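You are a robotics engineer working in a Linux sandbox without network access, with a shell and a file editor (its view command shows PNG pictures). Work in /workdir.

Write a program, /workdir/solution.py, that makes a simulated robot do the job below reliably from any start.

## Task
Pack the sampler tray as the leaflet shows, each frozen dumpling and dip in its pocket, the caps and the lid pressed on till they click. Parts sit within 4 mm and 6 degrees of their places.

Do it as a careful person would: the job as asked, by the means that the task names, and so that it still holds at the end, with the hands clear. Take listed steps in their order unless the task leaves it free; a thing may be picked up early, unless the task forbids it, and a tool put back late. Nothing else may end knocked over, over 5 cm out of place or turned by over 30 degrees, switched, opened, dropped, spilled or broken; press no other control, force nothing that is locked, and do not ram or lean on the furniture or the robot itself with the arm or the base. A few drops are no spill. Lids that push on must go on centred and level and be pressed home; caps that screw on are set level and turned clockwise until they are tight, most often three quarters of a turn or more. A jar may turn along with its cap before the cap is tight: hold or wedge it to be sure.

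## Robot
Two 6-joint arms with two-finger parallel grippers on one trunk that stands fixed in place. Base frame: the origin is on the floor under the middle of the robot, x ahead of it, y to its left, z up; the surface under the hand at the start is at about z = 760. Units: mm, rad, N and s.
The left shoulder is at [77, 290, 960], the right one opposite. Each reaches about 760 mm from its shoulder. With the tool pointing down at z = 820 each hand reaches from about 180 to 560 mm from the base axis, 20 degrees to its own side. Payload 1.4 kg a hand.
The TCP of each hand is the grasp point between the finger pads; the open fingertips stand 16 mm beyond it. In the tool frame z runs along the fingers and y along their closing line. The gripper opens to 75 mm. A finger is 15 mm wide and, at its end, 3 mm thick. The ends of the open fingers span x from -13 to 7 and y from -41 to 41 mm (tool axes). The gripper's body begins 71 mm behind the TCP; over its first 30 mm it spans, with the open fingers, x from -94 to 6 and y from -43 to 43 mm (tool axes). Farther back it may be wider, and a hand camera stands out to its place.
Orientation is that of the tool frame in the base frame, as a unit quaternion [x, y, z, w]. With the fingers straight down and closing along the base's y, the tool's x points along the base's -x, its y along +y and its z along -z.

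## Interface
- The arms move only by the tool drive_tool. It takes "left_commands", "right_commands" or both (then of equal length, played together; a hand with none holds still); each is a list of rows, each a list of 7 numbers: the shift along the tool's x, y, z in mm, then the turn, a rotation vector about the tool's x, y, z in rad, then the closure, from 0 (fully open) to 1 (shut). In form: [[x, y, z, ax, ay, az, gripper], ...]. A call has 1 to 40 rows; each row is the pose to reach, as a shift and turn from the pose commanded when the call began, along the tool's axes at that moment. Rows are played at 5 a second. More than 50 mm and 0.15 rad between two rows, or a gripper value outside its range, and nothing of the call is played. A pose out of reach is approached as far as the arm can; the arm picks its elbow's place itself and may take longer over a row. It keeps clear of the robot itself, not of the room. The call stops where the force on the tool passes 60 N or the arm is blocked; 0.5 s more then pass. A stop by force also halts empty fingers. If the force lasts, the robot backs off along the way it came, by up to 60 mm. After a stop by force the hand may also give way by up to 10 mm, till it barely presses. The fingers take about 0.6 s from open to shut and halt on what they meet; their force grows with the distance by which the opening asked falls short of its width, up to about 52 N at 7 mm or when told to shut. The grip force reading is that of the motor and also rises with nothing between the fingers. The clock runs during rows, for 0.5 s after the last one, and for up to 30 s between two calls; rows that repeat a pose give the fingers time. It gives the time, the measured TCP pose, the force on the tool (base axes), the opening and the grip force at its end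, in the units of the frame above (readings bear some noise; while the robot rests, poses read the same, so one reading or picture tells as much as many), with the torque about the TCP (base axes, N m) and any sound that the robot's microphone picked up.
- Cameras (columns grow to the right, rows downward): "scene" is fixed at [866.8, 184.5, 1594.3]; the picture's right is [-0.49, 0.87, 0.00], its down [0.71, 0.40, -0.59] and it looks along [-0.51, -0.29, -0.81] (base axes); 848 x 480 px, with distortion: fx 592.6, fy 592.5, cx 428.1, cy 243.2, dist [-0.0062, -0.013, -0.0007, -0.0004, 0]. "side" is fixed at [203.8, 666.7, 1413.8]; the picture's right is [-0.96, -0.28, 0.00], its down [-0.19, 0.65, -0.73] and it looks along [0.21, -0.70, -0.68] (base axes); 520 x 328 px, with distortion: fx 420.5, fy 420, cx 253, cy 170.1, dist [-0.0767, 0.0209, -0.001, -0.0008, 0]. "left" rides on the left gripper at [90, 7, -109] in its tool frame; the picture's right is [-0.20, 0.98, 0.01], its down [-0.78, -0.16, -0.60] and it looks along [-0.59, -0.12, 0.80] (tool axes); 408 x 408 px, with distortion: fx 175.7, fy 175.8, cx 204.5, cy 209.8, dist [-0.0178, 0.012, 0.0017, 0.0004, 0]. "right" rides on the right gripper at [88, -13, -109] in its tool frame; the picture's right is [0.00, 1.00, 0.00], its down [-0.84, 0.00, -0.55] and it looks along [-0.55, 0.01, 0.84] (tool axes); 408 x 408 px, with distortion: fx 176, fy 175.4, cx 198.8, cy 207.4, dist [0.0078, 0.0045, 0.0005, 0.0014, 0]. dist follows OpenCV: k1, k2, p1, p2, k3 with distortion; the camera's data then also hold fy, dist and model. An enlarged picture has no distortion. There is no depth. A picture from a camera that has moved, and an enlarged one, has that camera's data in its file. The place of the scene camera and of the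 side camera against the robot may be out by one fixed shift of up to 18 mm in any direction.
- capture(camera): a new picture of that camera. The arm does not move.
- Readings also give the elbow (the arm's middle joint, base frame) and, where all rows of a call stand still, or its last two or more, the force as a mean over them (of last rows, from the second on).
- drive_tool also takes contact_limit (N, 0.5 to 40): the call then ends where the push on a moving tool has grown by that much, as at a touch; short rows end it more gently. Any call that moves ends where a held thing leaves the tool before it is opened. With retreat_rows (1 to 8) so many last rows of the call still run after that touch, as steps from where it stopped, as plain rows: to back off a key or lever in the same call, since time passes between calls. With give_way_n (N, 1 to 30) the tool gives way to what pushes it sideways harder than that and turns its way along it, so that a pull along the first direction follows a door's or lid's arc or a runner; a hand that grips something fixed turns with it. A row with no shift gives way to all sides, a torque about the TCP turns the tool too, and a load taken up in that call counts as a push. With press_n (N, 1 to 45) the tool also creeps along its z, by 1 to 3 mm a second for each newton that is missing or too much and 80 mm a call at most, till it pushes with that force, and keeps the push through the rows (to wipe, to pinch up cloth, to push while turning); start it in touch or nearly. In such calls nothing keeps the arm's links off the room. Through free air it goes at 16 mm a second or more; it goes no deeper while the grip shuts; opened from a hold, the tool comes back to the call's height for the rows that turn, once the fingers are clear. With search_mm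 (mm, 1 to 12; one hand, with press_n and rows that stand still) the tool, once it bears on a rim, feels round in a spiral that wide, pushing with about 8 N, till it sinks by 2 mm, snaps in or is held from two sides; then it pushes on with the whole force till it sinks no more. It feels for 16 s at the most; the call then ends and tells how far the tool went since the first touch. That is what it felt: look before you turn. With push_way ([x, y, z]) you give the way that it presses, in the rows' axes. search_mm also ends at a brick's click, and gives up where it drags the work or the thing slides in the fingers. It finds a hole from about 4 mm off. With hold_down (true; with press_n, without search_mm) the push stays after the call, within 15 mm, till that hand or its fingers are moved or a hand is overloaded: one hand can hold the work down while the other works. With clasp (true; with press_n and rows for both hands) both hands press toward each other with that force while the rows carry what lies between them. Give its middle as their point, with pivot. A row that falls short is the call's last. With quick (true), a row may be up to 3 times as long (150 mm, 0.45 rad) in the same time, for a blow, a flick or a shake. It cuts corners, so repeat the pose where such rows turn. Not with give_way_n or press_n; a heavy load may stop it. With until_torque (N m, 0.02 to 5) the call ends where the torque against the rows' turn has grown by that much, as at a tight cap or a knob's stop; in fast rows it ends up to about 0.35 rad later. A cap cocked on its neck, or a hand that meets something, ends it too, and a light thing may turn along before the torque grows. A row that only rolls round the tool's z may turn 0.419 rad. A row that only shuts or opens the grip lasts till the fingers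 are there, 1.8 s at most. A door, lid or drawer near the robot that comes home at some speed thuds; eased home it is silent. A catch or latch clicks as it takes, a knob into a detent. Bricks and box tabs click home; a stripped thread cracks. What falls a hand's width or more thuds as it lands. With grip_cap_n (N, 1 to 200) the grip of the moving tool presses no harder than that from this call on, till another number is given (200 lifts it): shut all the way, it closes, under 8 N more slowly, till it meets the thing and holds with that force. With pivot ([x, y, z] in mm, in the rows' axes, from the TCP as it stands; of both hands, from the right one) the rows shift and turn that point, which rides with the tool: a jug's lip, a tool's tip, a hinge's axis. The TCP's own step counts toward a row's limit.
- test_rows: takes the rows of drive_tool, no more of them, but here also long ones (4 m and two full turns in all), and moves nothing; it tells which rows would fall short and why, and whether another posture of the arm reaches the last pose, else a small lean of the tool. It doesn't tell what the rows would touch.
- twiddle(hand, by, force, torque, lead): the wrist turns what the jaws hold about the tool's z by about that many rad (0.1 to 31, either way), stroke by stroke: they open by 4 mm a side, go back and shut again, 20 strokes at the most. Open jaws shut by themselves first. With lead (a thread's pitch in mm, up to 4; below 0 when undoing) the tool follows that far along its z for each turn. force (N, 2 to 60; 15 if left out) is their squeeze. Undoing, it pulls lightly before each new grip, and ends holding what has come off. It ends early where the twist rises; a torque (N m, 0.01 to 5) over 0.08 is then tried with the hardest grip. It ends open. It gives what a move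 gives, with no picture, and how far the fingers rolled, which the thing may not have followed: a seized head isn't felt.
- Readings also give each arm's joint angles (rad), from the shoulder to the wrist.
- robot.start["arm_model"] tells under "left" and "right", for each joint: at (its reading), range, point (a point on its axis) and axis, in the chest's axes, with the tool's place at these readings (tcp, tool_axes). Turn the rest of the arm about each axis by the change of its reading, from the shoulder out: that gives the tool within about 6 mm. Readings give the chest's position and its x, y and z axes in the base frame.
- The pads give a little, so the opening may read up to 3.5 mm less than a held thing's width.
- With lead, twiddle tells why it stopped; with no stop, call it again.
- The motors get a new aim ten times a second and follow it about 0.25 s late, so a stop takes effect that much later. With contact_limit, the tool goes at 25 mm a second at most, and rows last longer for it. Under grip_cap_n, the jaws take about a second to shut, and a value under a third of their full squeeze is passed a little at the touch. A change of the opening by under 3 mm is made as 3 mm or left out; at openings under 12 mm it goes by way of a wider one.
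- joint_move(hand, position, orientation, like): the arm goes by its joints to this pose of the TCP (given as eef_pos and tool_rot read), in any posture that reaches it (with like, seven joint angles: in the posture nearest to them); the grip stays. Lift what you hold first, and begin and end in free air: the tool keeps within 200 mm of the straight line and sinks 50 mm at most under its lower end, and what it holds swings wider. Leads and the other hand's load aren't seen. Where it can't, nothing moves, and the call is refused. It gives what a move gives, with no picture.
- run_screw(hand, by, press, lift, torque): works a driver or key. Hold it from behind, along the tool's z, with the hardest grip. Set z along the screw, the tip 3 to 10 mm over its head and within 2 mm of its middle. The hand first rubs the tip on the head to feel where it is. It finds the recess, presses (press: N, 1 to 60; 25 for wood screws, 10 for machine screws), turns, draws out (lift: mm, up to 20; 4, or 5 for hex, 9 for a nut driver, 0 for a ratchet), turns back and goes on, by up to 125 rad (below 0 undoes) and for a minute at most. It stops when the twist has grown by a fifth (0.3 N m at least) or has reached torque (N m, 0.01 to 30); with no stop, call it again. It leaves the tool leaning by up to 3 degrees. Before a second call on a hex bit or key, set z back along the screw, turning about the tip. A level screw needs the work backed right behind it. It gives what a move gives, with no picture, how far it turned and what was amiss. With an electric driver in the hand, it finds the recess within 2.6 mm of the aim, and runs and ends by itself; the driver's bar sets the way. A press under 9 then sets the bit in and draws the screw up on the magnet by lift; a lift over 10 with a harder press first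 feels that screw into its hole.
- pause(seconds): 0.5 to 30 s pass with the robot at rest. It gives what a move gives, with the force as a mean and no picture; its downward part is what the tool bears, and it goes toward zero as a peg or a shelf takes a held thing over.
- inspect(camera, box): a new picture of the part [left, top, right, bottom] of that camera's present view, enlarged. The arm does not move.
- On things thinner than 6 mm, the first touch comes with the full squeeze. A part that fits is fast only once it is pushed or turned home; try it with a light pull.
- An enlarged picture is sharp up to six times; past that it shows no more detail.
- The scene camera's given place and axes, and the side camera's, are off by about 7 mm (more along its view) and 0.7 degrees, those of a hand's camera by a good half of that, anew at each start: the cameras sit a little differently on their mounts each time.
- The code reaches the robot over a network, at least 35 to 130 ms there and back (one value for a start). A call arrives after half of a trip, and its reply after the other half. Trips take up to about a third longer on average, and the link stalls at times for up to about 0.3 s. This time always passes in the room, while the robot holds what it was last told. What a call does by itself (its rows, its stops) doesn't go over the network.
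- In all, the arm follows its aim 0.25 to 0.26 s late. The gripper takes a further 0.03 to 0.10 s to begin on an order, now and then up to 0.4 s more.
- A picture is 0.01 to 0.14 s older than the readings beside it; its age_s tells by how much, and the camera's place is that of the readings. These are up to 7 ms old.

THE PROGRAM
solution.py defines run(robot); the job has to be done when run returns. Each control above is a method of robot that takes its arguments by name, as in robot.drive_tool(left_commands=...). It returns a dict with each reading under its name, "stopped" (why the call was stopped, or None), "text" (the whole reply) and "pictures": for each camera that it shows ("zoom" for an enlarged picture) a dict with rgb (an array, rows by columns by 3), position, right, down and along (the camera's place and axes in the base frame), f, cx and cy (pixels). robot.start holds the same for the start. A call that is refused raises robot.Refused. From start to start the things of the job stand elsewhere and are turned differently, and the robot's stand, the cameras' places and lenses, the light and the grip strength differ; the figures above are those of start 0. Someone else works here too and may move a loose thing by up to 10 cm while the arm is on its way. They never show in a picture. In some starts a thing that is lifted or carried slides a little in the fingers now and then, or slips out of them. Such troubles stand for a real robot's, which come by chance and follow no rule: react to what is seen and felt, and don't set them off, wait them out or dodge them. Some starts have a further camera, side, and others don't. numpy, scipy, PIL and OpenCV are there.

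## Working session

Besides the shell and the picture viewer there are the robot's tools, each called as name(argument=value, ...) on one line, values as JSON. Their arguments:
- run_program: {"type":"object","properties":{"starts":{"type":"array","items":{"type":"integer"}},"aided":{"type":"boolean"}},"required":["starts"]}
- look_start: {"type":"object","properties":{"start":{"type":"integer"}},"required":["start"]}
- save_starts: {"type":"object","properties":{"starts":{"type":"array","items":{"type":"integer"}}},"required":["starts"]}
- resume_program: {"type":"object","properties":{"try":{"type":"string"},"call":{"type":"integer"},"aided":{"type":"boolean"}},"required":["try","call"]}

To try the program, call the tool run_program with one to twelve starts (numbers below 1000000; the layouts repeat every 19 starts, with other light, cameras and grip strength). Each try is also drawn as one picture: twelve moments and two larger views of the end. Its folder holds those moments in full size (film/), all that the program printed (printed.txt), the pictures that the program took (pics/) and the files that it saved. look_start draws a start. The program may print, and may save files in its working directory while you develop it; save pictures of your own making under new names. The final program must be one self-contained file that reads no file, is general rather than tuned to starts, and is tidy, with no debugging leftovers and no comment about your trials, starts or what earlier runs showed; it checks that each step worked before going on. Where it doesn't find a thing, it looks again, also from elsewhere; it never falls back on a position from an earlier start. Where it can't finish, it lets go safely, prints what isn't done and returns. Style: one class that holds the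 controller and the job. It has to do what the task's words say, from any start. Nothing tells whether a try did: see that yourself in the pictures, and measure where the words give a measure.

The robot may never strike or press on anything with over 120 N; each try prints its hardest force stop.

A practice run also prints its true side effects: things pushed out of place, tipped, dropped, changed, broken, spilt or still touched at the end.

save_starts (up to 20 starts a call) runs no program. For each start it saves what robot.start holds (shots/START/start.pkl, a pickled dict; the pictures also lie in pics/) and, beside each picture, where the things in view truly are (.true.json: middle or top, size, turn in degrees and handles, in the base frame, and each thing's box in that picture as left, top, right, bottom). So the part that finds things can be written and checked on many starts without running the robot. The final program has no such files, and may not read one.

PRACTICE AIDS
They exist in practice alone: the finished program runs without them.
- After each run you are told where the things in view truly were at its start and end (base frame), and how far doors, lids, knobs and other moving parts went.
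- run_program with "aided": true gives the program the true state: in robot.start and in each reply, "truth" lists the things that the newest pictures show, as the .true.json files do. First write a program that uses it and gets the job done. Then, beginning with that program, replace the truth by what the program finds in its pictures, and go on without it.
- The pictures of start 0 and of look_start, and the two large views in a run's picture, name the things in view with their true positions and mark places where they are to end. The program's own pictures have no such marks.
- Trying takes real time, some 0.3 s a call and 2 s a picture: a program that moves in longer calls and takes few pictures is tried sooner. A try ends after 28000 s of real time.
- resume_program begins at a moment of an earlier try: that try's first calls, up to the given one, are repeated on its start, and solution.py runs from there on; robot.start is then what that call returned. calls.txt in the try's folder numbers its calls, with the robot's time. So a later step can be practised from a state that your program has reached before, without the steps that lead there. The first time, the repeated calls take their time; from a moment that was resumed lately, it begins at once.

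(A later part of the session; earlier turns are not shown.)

```bash
cd /workdir && cat src/c_sight.py
```

```text
class Packer:
    """The controller and the job."""

    def __init__(self, robot):
        self.robot = robot
        self.random, self.clicks, self.setbacks = np.random.default_rng(0), 0, 0
        self.lenses = {name: self.as_view(picture) for name, picture in robot.start["pictures"].items()}
        self.arms = {hand: SimpleNamespace(q=None, way=np.zeros(6), closure=0.0, load=None) for hand in SIDE}
        self.take_readings(robot.start)
        for hand, arm in self.arms.items():
            arm.aim, arm.lags = link_poses(hand, arm.q)[-1], np.array([-DEAD_BAND, DEAD_BAND])
            arm.mount = np.linalg.solve(arm.aim, self.lenses[hand].eye)
        self.state = np.r_[500, -120, 772, 0, 1, np.zeros(54)]
        joints = np.array([0.8, 0.8, 0.8, 3.5, 2, 4] + [0.01, 0.08, 0.15, 0.6, 0.6, 0.01] + [0.12] * 6) * DEG
        errors = np.diag(np.r_[joints, [3.5] * 3, [0.4 * DEG] * 3, 2, 4, 2])
        errors[24:, 3] = 14, 0, -2.7  # the TCP is read far better than the wrist's pitch
        self.spread = block_diag(np.diag([300, 300, 12, 3, 0.03]) ** 2, errors @ errors.T, errors @ errors.T)
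        self.prior, self.sightings = (self.state, self.spread), []
        self.things, self.slots, self.leaflet, self.busy = [], [], shift(5000), "right"
        self.steel, self.worktop, self.last_seen = None, None, self.state[:3]

    def take_readings(self, reply):
        """Note where the arms are; the finely read TCP sharpens the coarsely read joints."""
        self.reply = reply
        self.clicks += any(sound in str(reply.get("heard")) for sound in ("snap", "click"))
        weights = np.array([10, 10, 10, 1000, 1000, 1000])
        for hand, arm in self.arms.items():
            q = np.delete(reply[hand + "_joint angles"], 2)
            read = nudge(np.r_[reply[hand + "_eef_pos"], Rotation.from_quat(reply[hand + "_tool_rot"]).as_rotvec()])
            miss = step_between(link_poses(hand, q)[-1], read) * weights
            rates = arm_jacobian(hand, q) * weights[:, None]
            q = q + np.linalg.solve(rates.T @ rates + 2500 ** 2 * np.eye(6), rates.T @ miss)
            if arm.q is not None:
                arm.way = np.clip(arm.way + (q - arm.q) / 0.0025, -1, 1)
            arm.q, arm.gap = q, reply[hand + "_finger_gap"]
            if arm.load:
                arm.load.pose = self.true_tool(hand) @ arm.hold

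    # Calibration

    def true_tool(self, hand, q=None, way=None, state=None, torques=None):
        """Where the tool really is at these joint readings (by default, at the present ones)."""
        if q is None:
            q, way = self.arms[hand].q, self.arms[hand].way
        errors = (self.state if state is None else state)[ARM_STATE[hand]]
        torques = weight_torques(hand, q) if torques is None else torques
        return shift(*errors[24:]) @ link_poses(hand, q + errors[:6] + errors[6:12] * torques + errors[12:18] * way)[-1]

    def true_mount(self, hand, state):
        return nudge(state[ARM_STATE[hand]][18:24]) @ self.arms[hand].mount

    def tray_pose(self, state=None):
        state = self.state if state is None else state
        return shift(*state[:3]) @ turn(2, state[3])

    @property
    def scale(self):
        return self.state[4]

    @property
    def table(self):
        return self.state[2] - TRAY_HEIGHT * self.scale

    def tray_miss(self, view, seen, scale):
        """The step from the tray as seen in a view's axes to the tray as calibrated, and its Jacobian."""
        torques = weight_torques(view.hand, view.q)

        def miss(state):
            eye = self.true_tool(view.hand, view.q, view.way, state, torques) @ self.true_mount(view.hand, state)
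            expected = np.linalg.solve(eye, self.tray_pose(state))
            expected[:3, 3] *= scale / state[4]
            return step_between(seen, expected)

        used = np.eye(len(self.state))[np.r_[0:5, ARM_STATE[view.hand]]]
        return miss(self.state), slopes(lambda step: miss(self.state + step @ used), np.zeros(len(used))) @ used

    @staticmethod
    def wobble(rates):
        """The spread of a sighting that no calibration explains."""
        arm = np.r_[np.array([0.04, 0.04, 0.05, 0.1, 0.1, 0.1]) * DEG, np.zeros(12), [0.2] * 3, np.zeros(6)]
        return rates * np.r_[np.zeros(5), arm, arm] ** 2 @ rates.T

    def calibrate(self):
        """Fit the state to the sightings of the tray."""
        mean, spread = self.prior
        for _ in range(5):
            stiffness = np.linalg.inv(spread)
            pull = stiffness @ (self.state - mean)
            for sighting in self.sightings:
                miss, rates = self.tray_miss(sighting, sighting.seen, sighting.scale)
                soften = rates.T @ np.linalg.inv(np.eye(6) + sighting.fit.stiffness @ self.wobble(rates))
                stiffness += soften @ sighting.fit.stiffness @ rates
                pull += soften @ (sighting.fit.stiffness @ miss + sighting.fit.pull)
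            self.spread = np.linalg.inv(stiffness)
            self.state = self.state - self.spread @ pull
            if pull @ self.spread @ pull < 1:
                break

    def loosen_tray(self, distance):
        """Keep what is calibrated, but allow that the tray has since moved by about this much."""
        self.spread = self.spread + np.diag(np.r_[1, 1, 0, 0.006, np.zeros(55)] * distance) ** 2
        self.prior, self.sightings = (self.state, self.spread), []

    # Pictures

    @staticmethod
    def as_view(picture):
        eye = shift(*picture["position"])
        eye[:3, :3] = Rotation.from_matrix(np.c_[picture["right"], picture["down"], picture["along"]]).as_matrix()
        return SimpleNamespace(rgb=blur(np.float32(picture["rgb"]), 0.7), eye=eye, f=picture["f"], hand=None,
                               centre=np.array([picture["cx"], picture["cy"]]), guides={})

    def lens(self, camera):
        """The whole field of a camera from where it is now."""
        lens = self.lenses[camera]
        if camera in SIDE:
            lens.eye = self.true_tool(camera) @ self.true_mount(camera, self.state)
        return lens

    def look(self, camera, points, margin=8):
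        """An enlarged picture of the part of a camera's field that holds these points."""
        lens = self.lens(camera)
        size = np.array(lens.rgb.shape[1::-1])
        limit = size * (1, 0.7 if camera in SIDE else 1)
        pixels = project(lens, points)
        low = np.clip(pixels.min(0) - margin, 0, limit - 70)
        high = np.clip(pixels.max(0) + margin, low + 70, limit)
        reply = self.robot.inspect(camera=camera, box=[int(edge) for edge in (*low, *high)])
        return self.develop(camera, reply["pictures"]["zoom"])

    def develop(self, camera, picture):
        view = self.as_view(picture)
        view.clear = np.ones(view.rgb.shape[:2], np.float32)
        view.tints = self.tints(view.rgb, self.neutral(view.rgb, self.neutral(self.lenses[camera].rgb)))
        if camera in SIDE:
            arm = self.arms[camera]
            view.hand, view.q, view.way, view.eye = camera, arm.q, arm.way, self.lens(camera).eye
            view = self.without(view, [carry(self.true_tool(camera), block) for block in hand_blocks(arm.gap)])
        return view

    @staticmethod
    def without(view, clouds):
        """The view with everything behind these convex clouds blanked."""
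        clear = view.clear.copy()
        for cloud in clouds:
            hull = cv2.convexHull(np.int32(np.clip(project(view, cloud), -9000, 9000)))
            cv2.fillConvexPoly(clear, hull, 0)
            cv2.polylines(clear, [hull], True, 0, int(2 + view.f / 70))
        return SimpleNamespace(**{**vars(view), "clear": clear})

    @staticmethod
    def tints(rgb, neutral):
        """Colours as points in a plane: the direction is the hue, the length the saturation."""
        balanced = rgb / np.float32(neutral)
        return balanced @ np.float32([[1, 0], [-0.5, 0.866], [-0.5, -0.866]]) / (balanced.mean(-1, keepdims=True) + 8)

    def neutral(self, rgb, guess=None):
        """The colour that grey has in a picture."""
        colours = rgb[::4, ::4].reshape(-1, 3)
        usable = (colours.min(1) > 30) & (colours.max(1) < 245)
        if guess is not None:
            usable &= np.linalg.norm(self.tints(colours, guess), axis=1) < 0.22
        colours = np.r_[colours[usable], [np.ones(3) if guess is None else guess]]
        return np.median(colours / colours.mean(1, keepdims=True), axis=0)

    @staticmethod
    def guide(view, colour):
        """A picture of how much each pixel is of a colour; it falls across a thing's outline."""
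        if colour not in view.guides:
            bright = np.log(view.rgb.mean(2) + 8)
            if colour == "grey":
                guide = bright
            else:
                hue, strength = COLOURS[colour]
                along, across = np.moveaxis(view.tints @ np.float32(turn(2, hue * DEG)[:2, :2]), -1, 0)
                if colour == "white":
                    guide = 4 * np.clip(along, -0.1, 0.12) + 0.7 * bright - 3 * np.clip(np.hypot(along, across) - 0.2, 0, 0.3)
                else:
                    guide = 1.5 * np.tanh(np.maximum(along - np.abs(across), 0) / strength)
            view.guides[colour] = guide
        return view.guides[colour]

    # Finding outlines

    def tray_outline(self, eye):
        """The tray's edges and the outlines of the packed parts, as far as they don't hide each other."""
        points, tangents, walls, slants = TRAY_EDGES
        rays = eye - points * self.scale
        facing = ((rays * walls).sum(1) > slants[:, 0] * rays[:, 2]) & (not self.covered())
        rings = [silhouette(np.maximum(carry(slot.lies, slot.kind.cloud * self.scale), (-np.inf, -np.inf, -1)), eye, 24)
                 for slot in self.slots if slot.lies is not None and slot.kind is not LID]
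        points, tangents = np.hstack([(points[facing] * self.scale, tangents[facing])] + rings)
        covers = np.r_[np.zeros(facing.sum()), np.full(24 * len(rings), -1)]
        for ring, along in rings:
            covers += ((points - eye) @ unit(np.cross(ring - eye, along)).T).max(1) < 1.5
        return points[covers < 1], tangents[covers < 1]

    def covered(self):
        """Whether the clear lid is over the tray; the packed parts show through it, the tray's edges hardly."""
        return any(part.kind is LID and np.linalg.norm(part.pose[:2, 3] - self.state[:2]) < 60 for part in self.everything())

    def tray_points(self):
        return carry(self.tray_pose(), corners(np.linspace(-125, 125, 7), np.linspace(-75, 75, 5), [0]) * self.scale)

    def tray_silhouette(self, eye):
        points, tangents = silhouette(corners((-125, 125), (-74, 74), (-3, -TRAY_HEIGHT)) * self.scale, eye)
        return points, -tangents

    @staticmethod
    def draw(view, outline, pose):
        """An outline's points, their pixels, and the directions in which the guide should fall there."""
        local = np.linalg.solve(view.eye, pose)
        eye = -local[:3, 3] @ local[:3, :3]
        points, tangents = outline(eye)
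        normals = unit(np.cross(points - eye, tangents) @ local[:2, :3].T)
        return points, project(view, carry(pose, points)), normals

    def hunt(self, view, colour, outline, poses, height, span, grain):
        """Slide the outlines of nearby poses over the table; returns (score, pose) of the best places."""
        drawn = []
        for pose in poses:
            _, pixels, normals = self.draw(view, outline, pose)
            spots = cast(view, np.r_[project(view, [pose[:3, 3]]), pixels], height)[:, :2]
            along = cast(view, pixels + normals[:, ::-1] * (1, -1), height)[:, :2] - spots[1:]
            drawn.append((np.int32(np.round((spots[1:] - spots[0]) / grain)), unit(along[:, ::-1] * (1, -1))))
        steps, radius = int(span / grain), min(max(np.abs(spots).max() for spots, _ in drawn), 100)
        ticks = np.arange(-steps - radius, steps + radius + 1) * grain
        middle = cast(view, project(view, [poses[0][:3, 3]]), height)[0]
        grid = project(view, middle + np.stack(np.broadcast_arrays(ticks[:, None], ticks, 0), -1))
        detail = 0.4 * grain * view.f / np.linalg.norm(middle - view.eye[:3, 3])
        fall = -np.stack(np.gradient(sample(blur(self.guide(view, colour), detail), grid)), -1)
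        fall *= cv2.erode(np.float32(sample(view.clear, grid) > 0.99), np.ones((3, 3)))[..., None]
        fall = fall / (np.linalg.norm(fall, axis=2, keepdims=True) + (0.015 if colour == "white" else 0.05))
        if colour == "white":
            fall, drawn = either_way(fall), [(spots, either_way(normals)) for spots, normals in drawn]
        fall = blur(fall, 0.7)
        windows = sliding_window_view(fall, (2 * steps + 1,) * 2, axis=(0, 1))
        scores = np.array([np.tensordot(np.float32(normals), windows[tuple(np.clip(spots + radius, 0, 2 * radius).T)], 2)
                           / len(spots) for spots, normals in drawn])
        best, found = scores.max(0), []
        for i, j in np.argwhere((best == cv2.dilate(best, np.ones((9, 9)))) & (best > 0.02)):
            pose = poses[scores[:, i, j].argmax()].copy()
            pose[:3, 3] = cast(view, grid[None, i + radius, j + radius], pose[2, 3])[0]
            found.append((best[i, j], pose))
        return found

    @staticmethod
    def pick_apart(found, distance, count):
        """The poses of the best finds that lie at least this far from each other."""
        kept = []
        for _, pose in sorted(found, key=lambda find: -find[0]):
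            if all(np.linalg.norm(pose[:2, 3] - other[:2, 3]) >= distance for other in kept):
                kept.append(pose)
        return kept[:count]

    def trace(self, view, colour, pixels, normals, reach):
        """The likeliest edge within reach along each normal, and how distinct it is (0 to 1)."""
        def fall(values, width):
            return (np.roll(values, width, 1) - np.roll(values, -width, 1))[:, 6:-6]

        offsets = np.arange(-int(2 * reach) - 7, int(2 * reach) + 8) / 2
        lines = pixels[:, None] + offsets[:, None] * normals[:, None]
        lines = lines[:, :, None] + np.array([[-1.5], [0], [1.5]]) * (normals[:, ::-1] * (1, -1))[:, None, None]
        rgb = sample(view.rgb, lines).mean(2)
        change = np.linalg.norm(fall(rgb, 1), axis=2)
        merit = np.clip(fall(sample(self.guide(view, colour), lines).mean(2), 2), 0, 0.45)
        if colour != "grey":
            near, far = fall(np.log(rgb + 8), 2), fall(np.log(rgb + 8), 6)
            sharp = np.clip(6 * (unit(near) * (near - far / 3)).sum(2), 0, 0.2)
            merit = sharp * (1 + 3 * merit)
        before, after = np.roll(change, 1, 1), np.roll(change, -1, 1)
        merit *= (change > before) & (change >= after) & (sample(view.clear, lines).min(2)[:, 6:-6] > 0.99)
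        merit *= np.exp(-0.5 * (offsets[6:-6] / reach) ** 2) * (np.abs(offsets[6:-6]) <= reach)
        best = np.arange(len(pixels)), merit.argmax(1)
        bend = np.maximum(2 * change[best] - before[best] - after[best], 1e-6)
        offset = offsets[6:-6][best[1]] + 0.25 * np.clip((after[best] - before[best]) / bend, -1, 1)
        return pixels + offset[:, None] * normals, np.clip(merit[best] / 0.14, 0, 1) ** 2

    def align(self, view, colour, outline, start, spread, slack):
        """Move a pose, within its spread, till its outline lies on edges no more than slack mm away."""
        step, spring = np.zeros(6), np.linalg.inv(spread)
        fit = SimpleNamespace(pose=start, support=0.0, near=0.0, shown=0.0, surprise=0.0)
        zoom = view.f / np.linalg.norm(start[:3, 3] - view.eye[:3, 3])
        for reach in np.geomspace(max(3, slack * zoom), max(2.5, 1.4 * zoom), 6):
            points, pixels, normals = self.draw(view, outline, fit.pose)
            shown = sample(view.clear, pixels[:, None] + [[-3], [3]] * normals[:, None]).min(1) > 0.99
            if shown.sum() < 12:
                return fit
            points, normals = points[shown], normals[shown]
            edges, weights = self.trace(view, colour, pixels[shown], normals, reach)
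            for _ in range(5):
                fit.pose = start @ nudge(step)
                local = np.linalg.solve(view.eye, fit.pose)
                seen = carry(local, points)
                flat = seen[:, :2] / seen[:, 2:]
                miss = ((view.f * flat + view.centre - edges) * normals).sum(1)
                lever = view.f / seen[:, 2:] * np.c_[normals, -(normals * flat).sum(1)] @ local[:3, :3]
                rates = np.c_[lever, np.cross(points, lever)]
                trusted = rates.T * weights ** 2 / (1 + (5 * miss / reach) ** 2)
                fit.stiffness, fit.pull = trusted @ rates, trusted @ miss
                step = step - np.linalg.solve(fit.stiffness + spring, fit.pull + spring @ step)
        fit.support = np.mean((np.abs(miss) < reach / 2.5) & (weights > 0.3))
        fit.near = np.mean(weights > 0.3)
        fit.shown, fit.surprise = shown.mean(), np.sqrt(step @ spring @ step)
        return fit

    def scatter(self, pose, spread, count):
        """A pose and random ones around it."""
        steps = self.random.standard_normal((count, 6)) @ np.linalg.cholesky(spread).T
        return [pose] + [pose @ nudge(step * (0, 0, 1, 1, 1, 1)) for step in steps]

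    def fit_fingers(self, view, tool):
        """The best fit for the open fingers round the tool's expected pose."""
        spread = np.diag([4, 4, 4] + [0.4 * DEG] * 3) ** 2
        view.clear[:] = 1
        return max((self.align(view, "grey", line_outline(FINGERS), tool @ shift(*step), spread, 6)
                    for step in corners((0, -7, 7), (0, -6, 6), [0])), key=lambda fit: fit.support)

    def tray_spread(self, view):
        """How far the tray may appear in a view from where the calibration expects it."""
        _, rates = self.tray_miss(view, np.linalg.solve(view.eye, self.tray_pose()), self.scale)
        return rates @ self.spread @ rates.T + self.wobble(rates)

    def search_tray(self, view):
        """Look for the tray anywhere in a view; on success the state holds its place."""
        spread = np.diag([15, 15, 15, 3 * DEG, 3 * DEG, 4 * DEG]) ** 2
        height, found, fits = self.state[2], [], []
        for x, y in product(range(340, 700, 120), range(-380, 240, 120)):
            poses = [pose for yaw in np.arange(0, 180, 6) * DEG
                     for pose in self.scatter(shift(x, y, height) @ turn(2, yaw), spread, 3)]
            if sample(view.clear, project(view, carry(poses[0], corners((-60, 60), (-60, 60), [0])))).any():
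                found += self.hunt(view, "grey", self.tray_silhouette, poses, height, 66, 6)
        for rough, flip in product(self.pick_apart(found, 25, 4), (0, np.pi)):
            poses = self.scatter(rough @ turn(2, flip), spread, 100)
            for pose in self.pick_apart(self.hunt(view, "grey", self.tray_outline, poses, height, 25, 2.5), 5, 1):
                fits.append(self.align(view, "grey", self.tray_outline, pose, spread * 4, 6))
        best = max(fits, key=lambda fit: fit.support * (fit.shown > 0.6), default=None)
        if best is None or best.support < 0.7 or best.shown < 0.6:
            return False
        self.state = np.r_[best.pose[:2, 3], height, heading(best.pose), self.state[4:]]
        self.loosen_tray(100)
        self.add_sighting(view, best)
        return True

    def sight_tray(self, view):
        """Fit the tray near its expected place and, if it shows well, calibrate on it."""
        def fit_from(pose):
            fit = self.align(view, "grey", self.tray_outline, pose, spread * 4, 5)
            step = step_between(expected, fit.pose)
            fit.support, fit.surprise = (fit.support + fit.near) / 2, np.sqrt(step @ np.linalg.solve(spread, step))
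            return fit

        expected, spread = self.tray_pose(), self.tray_spread(view)
        view = self.without(view, [carry(thing.pose, (CAP.body if thing.kind is CAP else thing.kind.cloud) * self.scale)
                                   for thing in self.things])
        fits = [fit_from(expected)]
        if fits[0].support < 0.8:
            span = np.clip(3 * np.sqrt(spread[0, 0] + spread[1, 1]), 15, 110)
            found = self.hunt(view, "grey", self.tray_outline, self.scatter(expected, spread * 1.5, 150), self.state[2], span, 2.5)
            fits += [fit_from(pose) for pose in self.pick_apart(found, 5, 3)]
        fit = max(fits, key=lambda fit: fit.support - 0.005 * fit.surprise)
        self.spy_fit("tray", view, self.tray_outline, fit, expected)
        if fit.support < 0.62 or fit.shown < 0.12 or fit.surprise > 6:
            return False
        self.add_sighting(view, fit)
        return True

    def add_sighting(self, view, fit):
        seen = np.linalg.solve(view.eye, fit.pose)
        self.sightings.append(SimpleNamespace(hand=view.hand, q=view.q, way=view.way, seen=seen, scale=self.scale, fit=fit))
        self.calibrate()
        seen = seen.copy()
        seen[:3, 3] *= self.scale / self.sightings[-1].scale
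        view.eye[:] = self.tray_pose() @ np.linalg.inv(seen)
```

```bash
cd /workdir && cat src/d_parts.py src/e_motion.py
```

```text
    # Finding parts

    def everything(self):
        """The loose parts and the packed ones."""
        return self.things + [SimpleNamespace(kind=slot.kind, colour=slot.colour, pose=self.tray_pose() @ slot.lies)
                              for slot in self.slots if slot.lies is not None]

    def outline_of(self, kind, pose):
        """The outline of a part, less what is sunk into the tray at this pose."""
        sunk = (self.state[2] - 1 - pose[2, 3]) * self.over_tray(pose)
        cloud = np.maximum(kind.cloud * self.scale, (-np.inf, -np.inf, sunk))
        return lambda eye: silhouette(cloud, eye)

    def body_of(self, kind, pose):
        return carry(pose, kind.body * self.scale)

    @staticmethod
    def colour_at(view, pixels, names):
        """The one of these colours that most of the pixels have, or None."""
        tints = sample(view.tints, pixels)[sample(view.clear, pixels) > 0.99] @ (1, 1j)
        hues, strengths = np.array(list(COLOURS.values())).T
        nearest = 1 + np.abs(np.angle(tints[:, None] / np.exp(1j * hues[1:] * DEG))).argmin(1)
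        votes = np.bincount(nearest * (np.abs(tints) > 0.45 * strengths[nearest]), minlength=len(COLOURS))
        count, name = max((count, name) for count, name in zip(votes, COLOURS) if name in names)
        return name if count > max(len(pixels) / 5, len(tints) / 3) else None

    def over_tray(self, pose, margin=0):
        place = np.linalg.solve(self.tray_pose(), pose)[:2, 3]
        return (np.abs(place) < np.array([125.5, 74.8]) * self.scale + margin).all()

    def measure(self, view, part, pose, spread):
        """Fit a part's outline near a pose; it has no support unless the colour within is the part's."""
        spread = np.array(spread) * (1, 1, 1, DEG, DEG, DEG if part.kind.turns == 2 else 1e-5)
        outline = self.outline_of(part.kind, pose)
        fit = self.align(view, part.colour, outline, pose, np.diag(spread ** 2), 3)
        _, pixels, _ = self.draw(view, outline, fit.pose)
        inside, around = (pixels.mean(0) + (pixels - pixels.mean(0)) * np.resize(reach, (len(pixels), 1))
                          for reach in ([0.3, 0.55, 0.8], [1.2, 1.4]))
        fit.support *= fit.shown > 0.3 and self.colour_at(view, inside, COLOURS) == part.colour
        if part.colour == "white" and self.over_tray(fit.pose) and fit.pose[2, 3] < self.state[2] + 5:
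            fit.support *= np.median(sample(view.rgb, inside)) > 1.6 * np.percentile(sample(view.rgb, around), 40)
        return fit

    def comb(self, view, colour, outline, places, yaws, rise, span, grain):
        """Hunt for an outline, in these turns, round each of the places that a view shows."""
        found = []
        for place in places:
            if sample(view.clear, project(view, place + corners((-span, 0, span), (-span, 0, span), [rise]))).any():
                found += self.hunt(view, colour, outline, shift(*place) @ turn(2, yaws), place[2] + rise, span, grain)
        return found

    def refind(self, view, part, pose, spread=(8, 8, 3, 0.3, 0.3, 15)):
        """The best fit for a part that may lie a little off the given pose, with the score of the hunt for it."""
        yaws = np.array([0, -7, 7, -14, 14] if part.kind.turns == 2 else [0]) * DEG
        found = self.hunt(view, part.colour, self.outline_of(part.kind, pose), pose @ turn(2, yaws),
                          pose[2, 3] + part.kind.waist, 13, 1.2)
        fits = [self.measure(view, part, start, spread) for start in [pose] + self.pick_apart(found, 2, 2)]
        best = max(fits, key=lambda fit: fit.support)
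        best.score = max((score for score, _ in found), default=0)
        return best

    def level(self, view, part, pose):
        """A fitted pose made level. White on steel shows its distance badly, so the other dumplings tell its height."""
        place = pose[:3, 3]
        if part.kind is DUMPLING and part.colour == "white" and not self.over_tray(pose):
            heights = [thing.pose[2, 3] for thing in self.things if thing.kind is DUMPLING and thing.colour != "white"]
            floor = np.median(heights + [self.table + STEEL_FLOOR])
            ray = view.eye[:3, 3] - place - (0, 0, DUMPLING.waist)
            place = place + ray * (np.clip(place[2], floor - 2, floor + 1) - place[2]) / ray[2]
        return shift(*place) @ turn(2, heading(pose))

    def locate(self, hand, part, pose):
        """Check a find from two more sides; its pose, or None if it doesn't hold up."""
        merits, poses = [], []
        for side in (1, -1):
            view = self.face(hand, self.body_of(part.kind, pose), pose[:3, 3] + (-60, 90 * side, 210), 14)
            fit = self.refind(view, part, pose)
            merits.append(fit.support + fit.score)
            poses.append(self.level(view, part, fit.pose))
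            if fit.support < 0.6 or np.mean(merits) < 1.2 + 0.08 * len(merits):
                return None
        return shift(*np.mean(poses, axis=0)[:3, 3]) @ turn(2, heading(poses[-1]))

    def missing(self):
        """One open slot for each sort of part of which too few are known."""
        def count(parts, like):
            return sum(part.kind is like.kind and part.colour == like.colour for part in parts)

        wanted = [slot for slot in self.slots if slot.lies is None]
        return list({(slot.kind.name, slot.colour): slot for slot in wanted
                     if count(self.things, slot) < count(wanted, slot)}.values())

    def gather(self, view, part, cells):
        """Note the parts of one sort that a view shows round these places, as long as any are missing."""
        kind = part.kind
        feet = cells + (0, 0, STEEL_FLOOR * (kind is DUMPLING))
        yaws = np.arange(0, 180, 10 if kind.turns == 2 else 180) * DEG
        found = self.comb(view, part.colour, self.outline_of(kind, shift()), feet, yaws, kind.waist, 0.62 * CELL, 1.5)
        for pose in self.pick_apart([find for find in found if find[0] > LIKELY], 15, 6):
            fit = self.refind(view, part, pose)
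            others = [other.pose[:2, 3] for other in self.everything() if other.colour == part.colour]
            new = all(np.linalg.norm(other - fit.pose[:2, 3]) > 20 for other in others)
            needed = any(slot.kind is kind and slot.colour == part.colour for slot in self.missing())
            if new and needed and fit.support + fit.score > 1.25 and fit.shown > 0.6:
                pose = self.locate(view.hand, part, pose)
                if pose is not None:
                    self.things.append(SimpleNamespace(kind=kind, colour=part.colour, pose=pose))

    def survey(self, near, width):
        """Look the table over in squares so many cells wide, outward from a place, till no part is missing."""
        steps = (np.arange(width) - (width - 1) / 2) * CELL
        squares = []
        for middle in near + corners(*[np.arange(-7, 8) * width * CELL] * 2, [self.table - near[2]]):
            cells = middle + corners(steps, steps, [0])
            x, y, _ = cells.T
            usable = (x > 150) & (np.abs(y) < 720) & (np.hypot(x - 60, np.abs(y) - 300) < 690)
            usable &= self.room(cells, self.leaflet_solid()) > -4
            squares += [cells[usable]] * int(usable.any())
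        place = near
        while squares and self.missing():
            squares.sort(key=lambda cells: np.linalg.norm(cells.mean(0) - near) + 0.8 * np.linalg.norm(cells.mean(0) - place))
            cells = squares.pop(0)
            place = cells.mean(0)
            hand = self.busy if place[1] * SIDE[self.busy] > -70 else OTHER[self.busy]
            field = (cells[:, None] + corners((-65, 65), (-65, 65), (0, 45))).reshape(-1, 3)
            view = self.face(hand, field, place + (-70, 0, 200 + 45 * width))
            for part in self.missing():
                self.gather(view, part, cells)

    def search(self):
        """Survey the table again and again, from where a part was last seen, till none is missing."""
        for width in (3, 2, 2, 3, 2):
            self.survey(self.last_seen + self.random.uniform(-20, 20, 3), width)
        if self.missing():
            raise RuntimeError("not found: " + ", ".join(f"{slot.colour} {slot.kind.name}" for slot in self.missing()))

    # The leaflet

    def fit_leaflet(self, view, places, yaws):
        """Find the leaflet by its panel FROM ABOVE, round these places; False if it doesn't show."""
        spread = np.diag([30, 30, 30, 0.06, 0.06, 0.3]) ** 2
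        found = self.comb(view, "grey", leaflet_outline(LEAFLET_FIGURES[:1]), places, yaws, 40, 73, 3)
        for pose, first in product(self.pick_apart(found, 10, 16), (1, 2)):
            for figures in (first, 2, 4):
                fit = self.align(view, "grey", leaflet_outline(LEAFLET_FIGURES[:figures]), pose, spread, 12)
                pose = fit.pose
            if fit.support > 0.8 and fit.shown > 0.6:
                self.leaflet = pose
                return True
        return False

    def find_leaflet(self, hand):
        for y, yaw in product((130, 250, 0), (0, 0.5, -0.5)):
            self.travel(hand, hand_pose((360, y * SIDE[hand], 1000), yaw, 0.85))
            view = self.look(hand, carry(self.lens(hand).eye, corners((-90, 90), (-110, 40), [100])))
            if self.fit_leaflet(view, corners(range(420, 900, 130), range(-500, 560, 130), [self.table]),
                                np.arange(-52, 53, 4) * DEG):
                return
        raise RuntimeError("the leaflet was not found")

    def read_colours(self, hand, spots, names):
        """Which of these colours the leaflet shows at each spot."""
        patches = [carry(self.leaflet, on_leaflet(spot + corners(range(-5, 6), range(-3, 4), [0])[:, :2])) for spot in spots]
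        view = self.look(hand, np.vstack(patches), 14)
        return [self.colour_at(view, project(view, patch), names) for patch in patches]

    def read_leaflet(self, hand):
        """List the slots in the order of the leaflet's steps, each with the colour that it shows there."""
        doughs, dips = ["white", "green", "purple"], ["red", "yellow"]
        for _ in range(6):
            eye = carry(self.leaflet, (-230, 110, 240)) + self.random.normal(0, 25, 3)
            view = self.face(hand, carry(self.leaflet, on_leaflet(np.vstack(LEAFLET_FIGURES + [STEP_ICONS]))), eye, 20)
            if not self.fit_leaflet(view, [self.leaflet[:3, 3]], heading(self.leaflet) + np.arange(-9, 10, 3) * DEG):
                continue
            steps = [self.read_colours(hand, [icon], doughs + dips)[0] for icon in STEP_ICONS]
            plan = self.read_colours(hand, PLAN_MIDDLE + PLAN_SCALE * LONG_POCKETS, doughs)
            slots = []
            for step, icon in zip(steps, STEP_ICONS):
                if step in dips:
                    pots = self.read_colours(hand, icon + DRAWN_POTS, dips)
                    slots += [(POT, colour, (*at, -POCKET_DEPTH)) for colour, at in zip(pots, ROUND_POCKETS)]
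                slots += [(DUMPLING, colour, (*at, -POCKET_DEPTH)) for colour, at in zip(plan, LONG_POCKETS) if colour == step]
            self.note("leaflet", steps, [c for _, c, _ in slots], plan, self.leaflet[:3, 3] - (0, 0, self.table))
            if sorted(str(colour) for _, colour, _ in slots) == sorted(3 * doughs + dips):
                slots += [(CAP, "white", (*at, CAP_SEAT)) for at in ROUND_POCKETS] + [(LID, "teal", (0, 0, LID_SEAT))]
                self.slots = [SimpleNamespace(kind=kind, colour=colour, place=np.array(place), lies=None, clicked=False)
                              for kind, colour, place in slots]
                return
        raise RuntimeError("the leaflet could not be read")

    # Moving

    def readings_for(self, hand, tool):
        """The joint readings at which the tool really has this pose, or each of a stack of poses."""
        errors = self.state[ARM_STATE[hand]]
        q = joints_for(hand, shift(*-errors[24:]) @ tool) - errors[:6]
        return q - errors[6:12] * weight_torques(hand, q if q.ndim == 1 else self.arms[hand].q)

    def play(self, hand, aims, **options):
        """Send the tool through these commanded poses; False if something stopped it."""
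        arm, poses = self.arms[hand], []
        for aim in aims:
            start = poses[-1] if poses else arm.aim
            step = step_between(start, aim)
            parts = int(max(np.linalg.norm(step[:3]) / 48, np.linalg.norm(step[3:]) / 0.145)) + 1
            poses += [start @ nudge(step * (part + 1) / parts) for part in range(parts)]
        for first in range(0, len(poses), 40):
            rows = [[*step_between(arm.aim, pose).tolist(), arm.closure] for pose in poses[first:first + 40]]
            self.take_readings(self.robot.drive_tool(**{hand + "_commands": rows}, **options))
            arm.aim = poses[first:first + 40][-1]
            if self.reply["stopped"] or "out of reach" in self.reply["text"]:
                arm.aim = link_poses(hand, arm.q + DEAD_BAND * arm.way * (not self.reply["stopped"]))[-1]
                return False
        return True

    def follow(self, hand, path, learn=0.12):
        """Go through joint readings in free air, leading each joint by the lag that its friction causes."""
        arm, aims, ways = self.arms[hand], [], np.zeros(6)
        path = [np.clip(q, JOINT_MIN - 0.12, JOINT_MAX + 0.07) for q in path if np.isfinite(q).all()] or [arm.q]
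        for before, q in zip([arm.q, *path], path):
            ways = np.where(np.abs(q - before) > 2e-4, np.sign(q - before), ways)
            aims.append(q + arm.lags.mean(0) + ways * (arm.lags[1] - arm.lags[0]) / 2)
        if not self.play(hand, [link_poses(hand, q)[-1] for q in aims + aims[-1:]]):
            return False
        arm.lags += learn * (aims[-1] - arm.q - arm.lags) * [ways < 0, ways > 0]
        arm.lags = np.clip(arm.lags, -3 * DEAD_BAND, 3 * DEAD_BAND)
        return True

    def slide(self, hand, tool, pace=12.0, learn=0.12):
        """Move the tool in a straight line, pace mm a row."""
        start = self.true_tool(hand)
        step = step_between(start, tool)
        rows = int(max(np.linalg.norm(step[:3]) / pace, np.linalg.norm(step[3:]) / 0.08)) + 1
        path = [self.readings_for(hand, start @ nudge(step * (row + 1) / rows)) for row in range(rows)]
        return self.follow(hand, path, learn)

    def settle(self, hand, tool, tolerance, tries=7):
        """Bring the tool within tolerance (mm sideways and in height, degrees of tilt and yaw) with few joints.

        False if it can't even get near.
        """
        arm = self.arms[hand]
        lags = arm.lags.copy()
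        weigh = block_diag(tool[:3, :3], tool[:3, :3] / DEG) / np.array(tolerance)[[0, 0, 1, 2, 2, 3], None]
        for _ in range(tries):
            miss = weigh @ step_between(self.true_tool(hand), tool)
            if miss @ miss < 1:
                break
            rates, choices = weigh @ arm_jacobian(hand, arm.q), []
            for used in list(product((0, 1), repeat=6))[1:]:
                change = np.linalg.lstsq(rates * used, miss, rcond=None)[0] * used
                choices.append((np.sum((miss - rates @ change) ** 2) + np.sum((rates * used * JOINT_JERK) ** 2), change))
            self.follow(hand, [arm.q + min(choices, key=lambda choice: choice[0])[1]], learn=0.55)
        arm.lags += 0.8 * (lags - arm.lags)
        return np.linalg.norm(step_between(self.true_tool(hand), tool) / (6, 6, 6, 0.08, 0.08, 0.08)) < 1

    def set_fingers(self, hand, gap, **options):
        arm = self.arms[hand]
        arm.closure = float(np.clip(1 - gap / 75, 0, 1))
        self.play(hand, [arm.aim] * 3, **options)

    def reachable(self, hand, tools):
        q = self.readings_for(hand, tools)
        return ((q > JOINT_MIN) & (q < JOINT_MAX)).all(-1)

    def raised(self, hand, tool, height):
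        """The pose this far above another, tipped outward where the arm would be too short."""
        hinge = unit(np.cross(tool[:3, 3] - (60, 300 * SIDE[hand], 0), (0, 0, 1))) @ tool[:3, :3]
        for angle in np.arange(0, 45, 1.5) * DEG:
            pose = shift(z=height) @ tool @ nudge(np.r_[0, 0, 0, angle * hinge])
            q = self.readings_for(hand, pose)
            if q[2] > JOINT_MIN[2] - 0.1 and q[3] < JOINT_MAX[3] + 0.04:
                break
        return pose

    def rise(self, hand):
        """Lift the hand straight up till fingers and load are above the small parts."""
        tool, load = self.true_tool(hand), self.arms[hand].load
        lowest = load.pose[2, 3] if load else tool[2, 3] - 16
        tops = [pose[2, 3] + size[2] for pose, size in self.part_solids(load) if np.linalg.norm(pose[:2, 3] - tool[:2, 3]) < 60]
        height = max(tops + [self.table + 40]) + 16 - lowest
        if height > 3:
            self.slide(hand, self.raised(hand, tool, height), learn=0)

    def travel(self, hand, tool):
        """Take the tool to a pose by as low a way as keeps the hand and its load clear of everything."""
        if hand != self.busy:
            self.park(self.busy)
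        arm, start, routes, self.busy = self.arms[hand], self.true_tool(hand), [], hand
        points = np.vstack(hand_points(max(arm.gap, 75 * (1 - arm.closure))))
        if arm.load:
            points = np.r_[points, self.body_of(arm.load.kind, arm.hold)]
        step, goal = step_between(start, tool), self.readings_for(hand, tool)
        rows = int(max(np.linalg.norm(step[:3]) / 36, np.linalg.norm(step[3:]) / 0.12, np.abs(goal - arm.q).max() / 0.14)) + 2
        tools = np.array([self.true_tool(hand, q, 0) for q in np.linspace(arm.q, goal, rows)])
        for draw, level in product((0, 70, 140), (0, 85, 105, 130, 170)):
            tools[:, :3, 3] = np.linspace(start[:3, 3], tool[:3, 3], rows)
            tools[:, 0, 3] -= draw * np.sin(np.linspace(0, np.pi, rows))
            route = np.array([self.raised(hand, pose, max(0, self.table + level - pose[2, 3])) for pose in tools])
            routes.append((self.room(carry(route, points), self.solids(arm.load)).min(), route))
            if routes[-1][0] > 13:
                break
        route = max(routes, key=lambda route: int(route[0] / 3))[1]
        route = [route[0]] * int(route[0, 2, 3] > start[2, 3] + 5) + [*route] + [route[-1]] * int(route[-1, 2, 3] > tool[2, 3] + 5)
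        self.follow(hand, [self.readings_for(hand, pose) for pose in route] + [goal])

    def park(self, hand):
        self.rise(hand)
        self.travel(hand, hand_pose((230, 450 * SIDE[hand], 1000), 0.1 * SIDE[hand], 0.25))

    def face(self, hand, points, eye, margin=8, ease=30):
        """Bring a hand's camera near a place from which it sees these points, and take their picture."""
        arm, random, count = self.arms[hand], self.random, 1500
        swing = np.arctan2(eye[1] - 300 * SIDE[hand], eye[0] + 60)
        tools = hand_pose((0, 0, 0), swing + random.uniform(-1.3, 1.3, count), random.uniform(-0.2, 1.1, count),
                          random.uniform(-0.3, 0.3, count))
        strays = random.standard_normal((count, 3)) * random.choice((3, 15, 40, 90), (count, 1))
        tools[:, :3, 3] = eye + strays - tools[:, :3, :3] @ arm.mount[:3, 3]
        local = carry(np.linalg.inv(tools @ arm.mount), points)
        seen = (np.abs(local[..., 0]) < local[..., 2]) & (np.abs(local[..., 1] + 0.48 * local[..., 2]) < 0.55 * local[..., 2])
        rays = (eye + strays)[:, None] - points
        seen &= points[:, 0] + rays[..., 0] * (845 - points[:, 2]) / np.maximum(rays[..., 2], 50) > 155  # past the plate's edge
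        costs = np.linalg.norm(strays, axis=1) + 500 * (1 - seen.mean(1))
        costs += ease * np.abs(self.readings_for(hand, tools) - arm.q).max(1)
        usable = self.reachable(hand, tools) & (tools[:, 0, 3] > 230) & (tools[:, 2, 3] > self.table + 85)
        body, solids = np.vstack(hand_points(75)), self.solids(arm.load)
        if not arm.load:
            arm.closure = 0.0
        for tool in tools[usable][np.argsort(costs[usable])]:
            if self.room(carry(tool, body), solids).min() > 30:
                self.travel(hand, tool)
                break
        return self.look(hand, points, margin)

    # Planning

    def leaflet_solid(self):
        """The leaflet with its stand; far away as long as it isn't known."""
        return [(self.leaflet @ turn(1, LEAFLET_LEAN) @ shift(195, 128, -100), (200, 205, 390))]

    def part_solids(self, apart):
        return [(part.pose, np.array(part.kind.size) * self.scale) for part in self.everything() if part is not apart]

    def solids(self, apart=None):
        """Pose and size of all that stands in the way, apart from one thing."""
        tray = self.tray_pose() @ shift(z=-TRAY_HEIGHT * self.scale), np.array([125.5, 74.8, TRAY_HEIGHT]) * self.scale
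        return [tray] + self.part_solids(apart) + self.leaflet_solid() + ROBOT_BODY

    @staticmethod
    def room(points, solids):
        """How far each point is from the nearest of these solids."""
        room = np.full(points.shape[:-1], np.inf)
        for pose, (half_x, half_y, height) in solids:
            x, y, z = np.moveaxis((points - pose[:3, 3]) @ pose[:3, :3], -1, 0)
            radius = half_y if half_y < 30 else 5
            beside = np.hypot(np.maximum(np.abs(x) - half_x + radius, 0), np.maximum(np.abs(y) - half_y + radius, 0))
            room = np.minimum(room, np.maximum(beside - radius, z - height))
        return room

    def strain(self, hand, tools, gap, apart, rise=20):
        """How hard each of these tool poses is to reach and how cramped it is; inf where it can't be done."""
        usable = self.reachable(hand, tools) & self.reachable(hand, shift(z=rise) @ tools)
        q, solids = self.readings_for(hand, tools)[usable], self.solids(apart)
        fingers, rest = (carry(tools[usable], points) for points in hand_points(gap))
        near = np.minimum(self.room(rest, solids), rest[..., 2] - self.table).min(-1)
        strain = np.full(usable.shape, np.inf)
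        strain[usable] = ((q[:, 5] / 2.4) ** 4 + (0.55 / q[:, 2]) ** 4 + np.maximum(1 - near / 14, 0) ** 2 * 8
                          + np.maximum(1 - self.room(fingers, solids).min(-1) / 2.5, 0) ** 2 / 4)
        return strain

    def grasps(self, kind):
        """The ways to hold a part: the tool's pose in its frame, the width gripped and how awkward that is."""
        grasps = []
        leans = range(-24, 25, 3) if kind is DUMPLING else [0]
        for (yaw, width), pitch, lean in product(kind.widths.items(), range(-18, 49, 6), leans):
            tool = hand_pose((0, 0, kind.waist * self.scale), yaw * DEG, pitch * DEG, lean * DEG) @ shift(z=-16)
            spare = carry(tool, hand_points(width)[0])[:, 2].min() - kind.low * self.scale
            grasps.append(SimpleNamespace(tool=tool @ shift(z=max(3, spare / -tool[2, 2])), width=width * self.scale,
                                          cost=((pitch - 5) / 28) ** 2 + (lean / 9) ** 2 + yaw / 120))
        return grasps

    def free_spots(self, thing):
        """Random poses at which a part can be laid aside: where the dumplings stood, or on the table well away."""
        count, random = 4000, self.random
        poses = shift(random.uniform(230, 640, count), random.uniform(-500, 300, count), self.table)
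        poses = poses @ turn(2, random.uniform(0, np.pi, count))
        bodies = self.body_of(thing.kind, poses)
        feet = self.body_of(thing.kind, poses @ np.diag([0.6, 0.6, 0, 1]))[..., :2]
        on_steel = (self.steel.find_simplex(feet) >= 0).all(1) & (thing.kind is not LID)
        on_table = (self.worktop.find_simplex(feet) >= 0).all(1)
        on_table &= np.linalg.norm(bodies[..., :2] - (self.steel.min_bound + self.steel.max_bound) / 2, axis=2).min(1) > 185
        poses[on_steel, 2, 3] += STEEL_FLOOR * self.scale
        return poses[(on_steel | on_table) & (self.room(bodies, self.solids(thing)).min(1) > 12)][:80]

    def best_moves(self, thing, starts, ends):
        """The easiest move of a part with one grip, from each start to each end; one of the two is a single pose.

        After setbacks chance has a say, so that a grip that fails isn't tried for ever.
        """
        kind, grasps = thing.kind, self.grasps(thing.kind)
        if len(starts) + len(ends) > 2:
            grasps = [grasp for grasp in grasps if grasp.cost < 6]
        turns = turn(2, np.arange(kind.turns) * 2 * np.pi / kind.turns)
        tools, options = turns[:, None] @ np.array([grasp.tool for grasp in grasps]), []
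        for hand in SIDE:
            take, put = np.broadcast_arrays(*(self.strain(hand, poses[:, None, None] @ tools, grasps[0].width + 11, thing,
                                                          kind.size[2] / 2) for poses in (starts, ends)))
            take = take + self.random.uniform(0, 1, take.shape[1:]) ** 0.2 * 2 * max(self.setbacks - 1, 0)
            costs = take.min(1) + put.min(1) + [grasp.cost for grasp in grasps]
            options.append([SimpleNamespace(cost=costs[i, g], hand=hand, grasp=grasps[g], thing=thing,
                                            take=turns[take[i, :, g].argmin()], put=turns[put[i, :, g].argmin()])
                            for i, g in enumerate(costs.argmin(1))])
        return [min(pair, key=lambda move: move.cost) for pair in zip(*options)]

    def plan(self, slot):
        """The next move for a slot: a fitting part goes into it, or first to a spot from where that is easier."""
        seat = self.seat(slot)
        things = [thing for thing in self.things if thing.kind is slot.kind and thing.colour == slot.colour]
        things = [thing for thing in things if self.over_tray(thing.pose)] or things
        move = min((self.best_moves(thing, thing.pose[None], seat[None])[0] for thing in things),
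                   key=lambda move: (move.cost, move.thing.pose[1, 3]))
        move.slot = slot
        if move.cost > 3:
            spots = self.free_spots(move.thing)
            legs = self.best_moves(move.thing, move.thing.pose[None], spots), self.best_moves(move.thing, spots, seat[None])
            for spot, first, second in zip(spots, *legs):
                first.cost, first.slot, first.spot = first.cost + second.cost + 2, None, spot
                move = min(move, first, key=lambda option: option.cost)
        if not np.isfinite(move.cost):
            raise RuntimeError(f"a {slot.colour} {slot.kind.name} or its place is out of reach")
        return move

    def seat(self, slot):
        return self.tray_pose() @ shift(*slot.place * self.scale)
```

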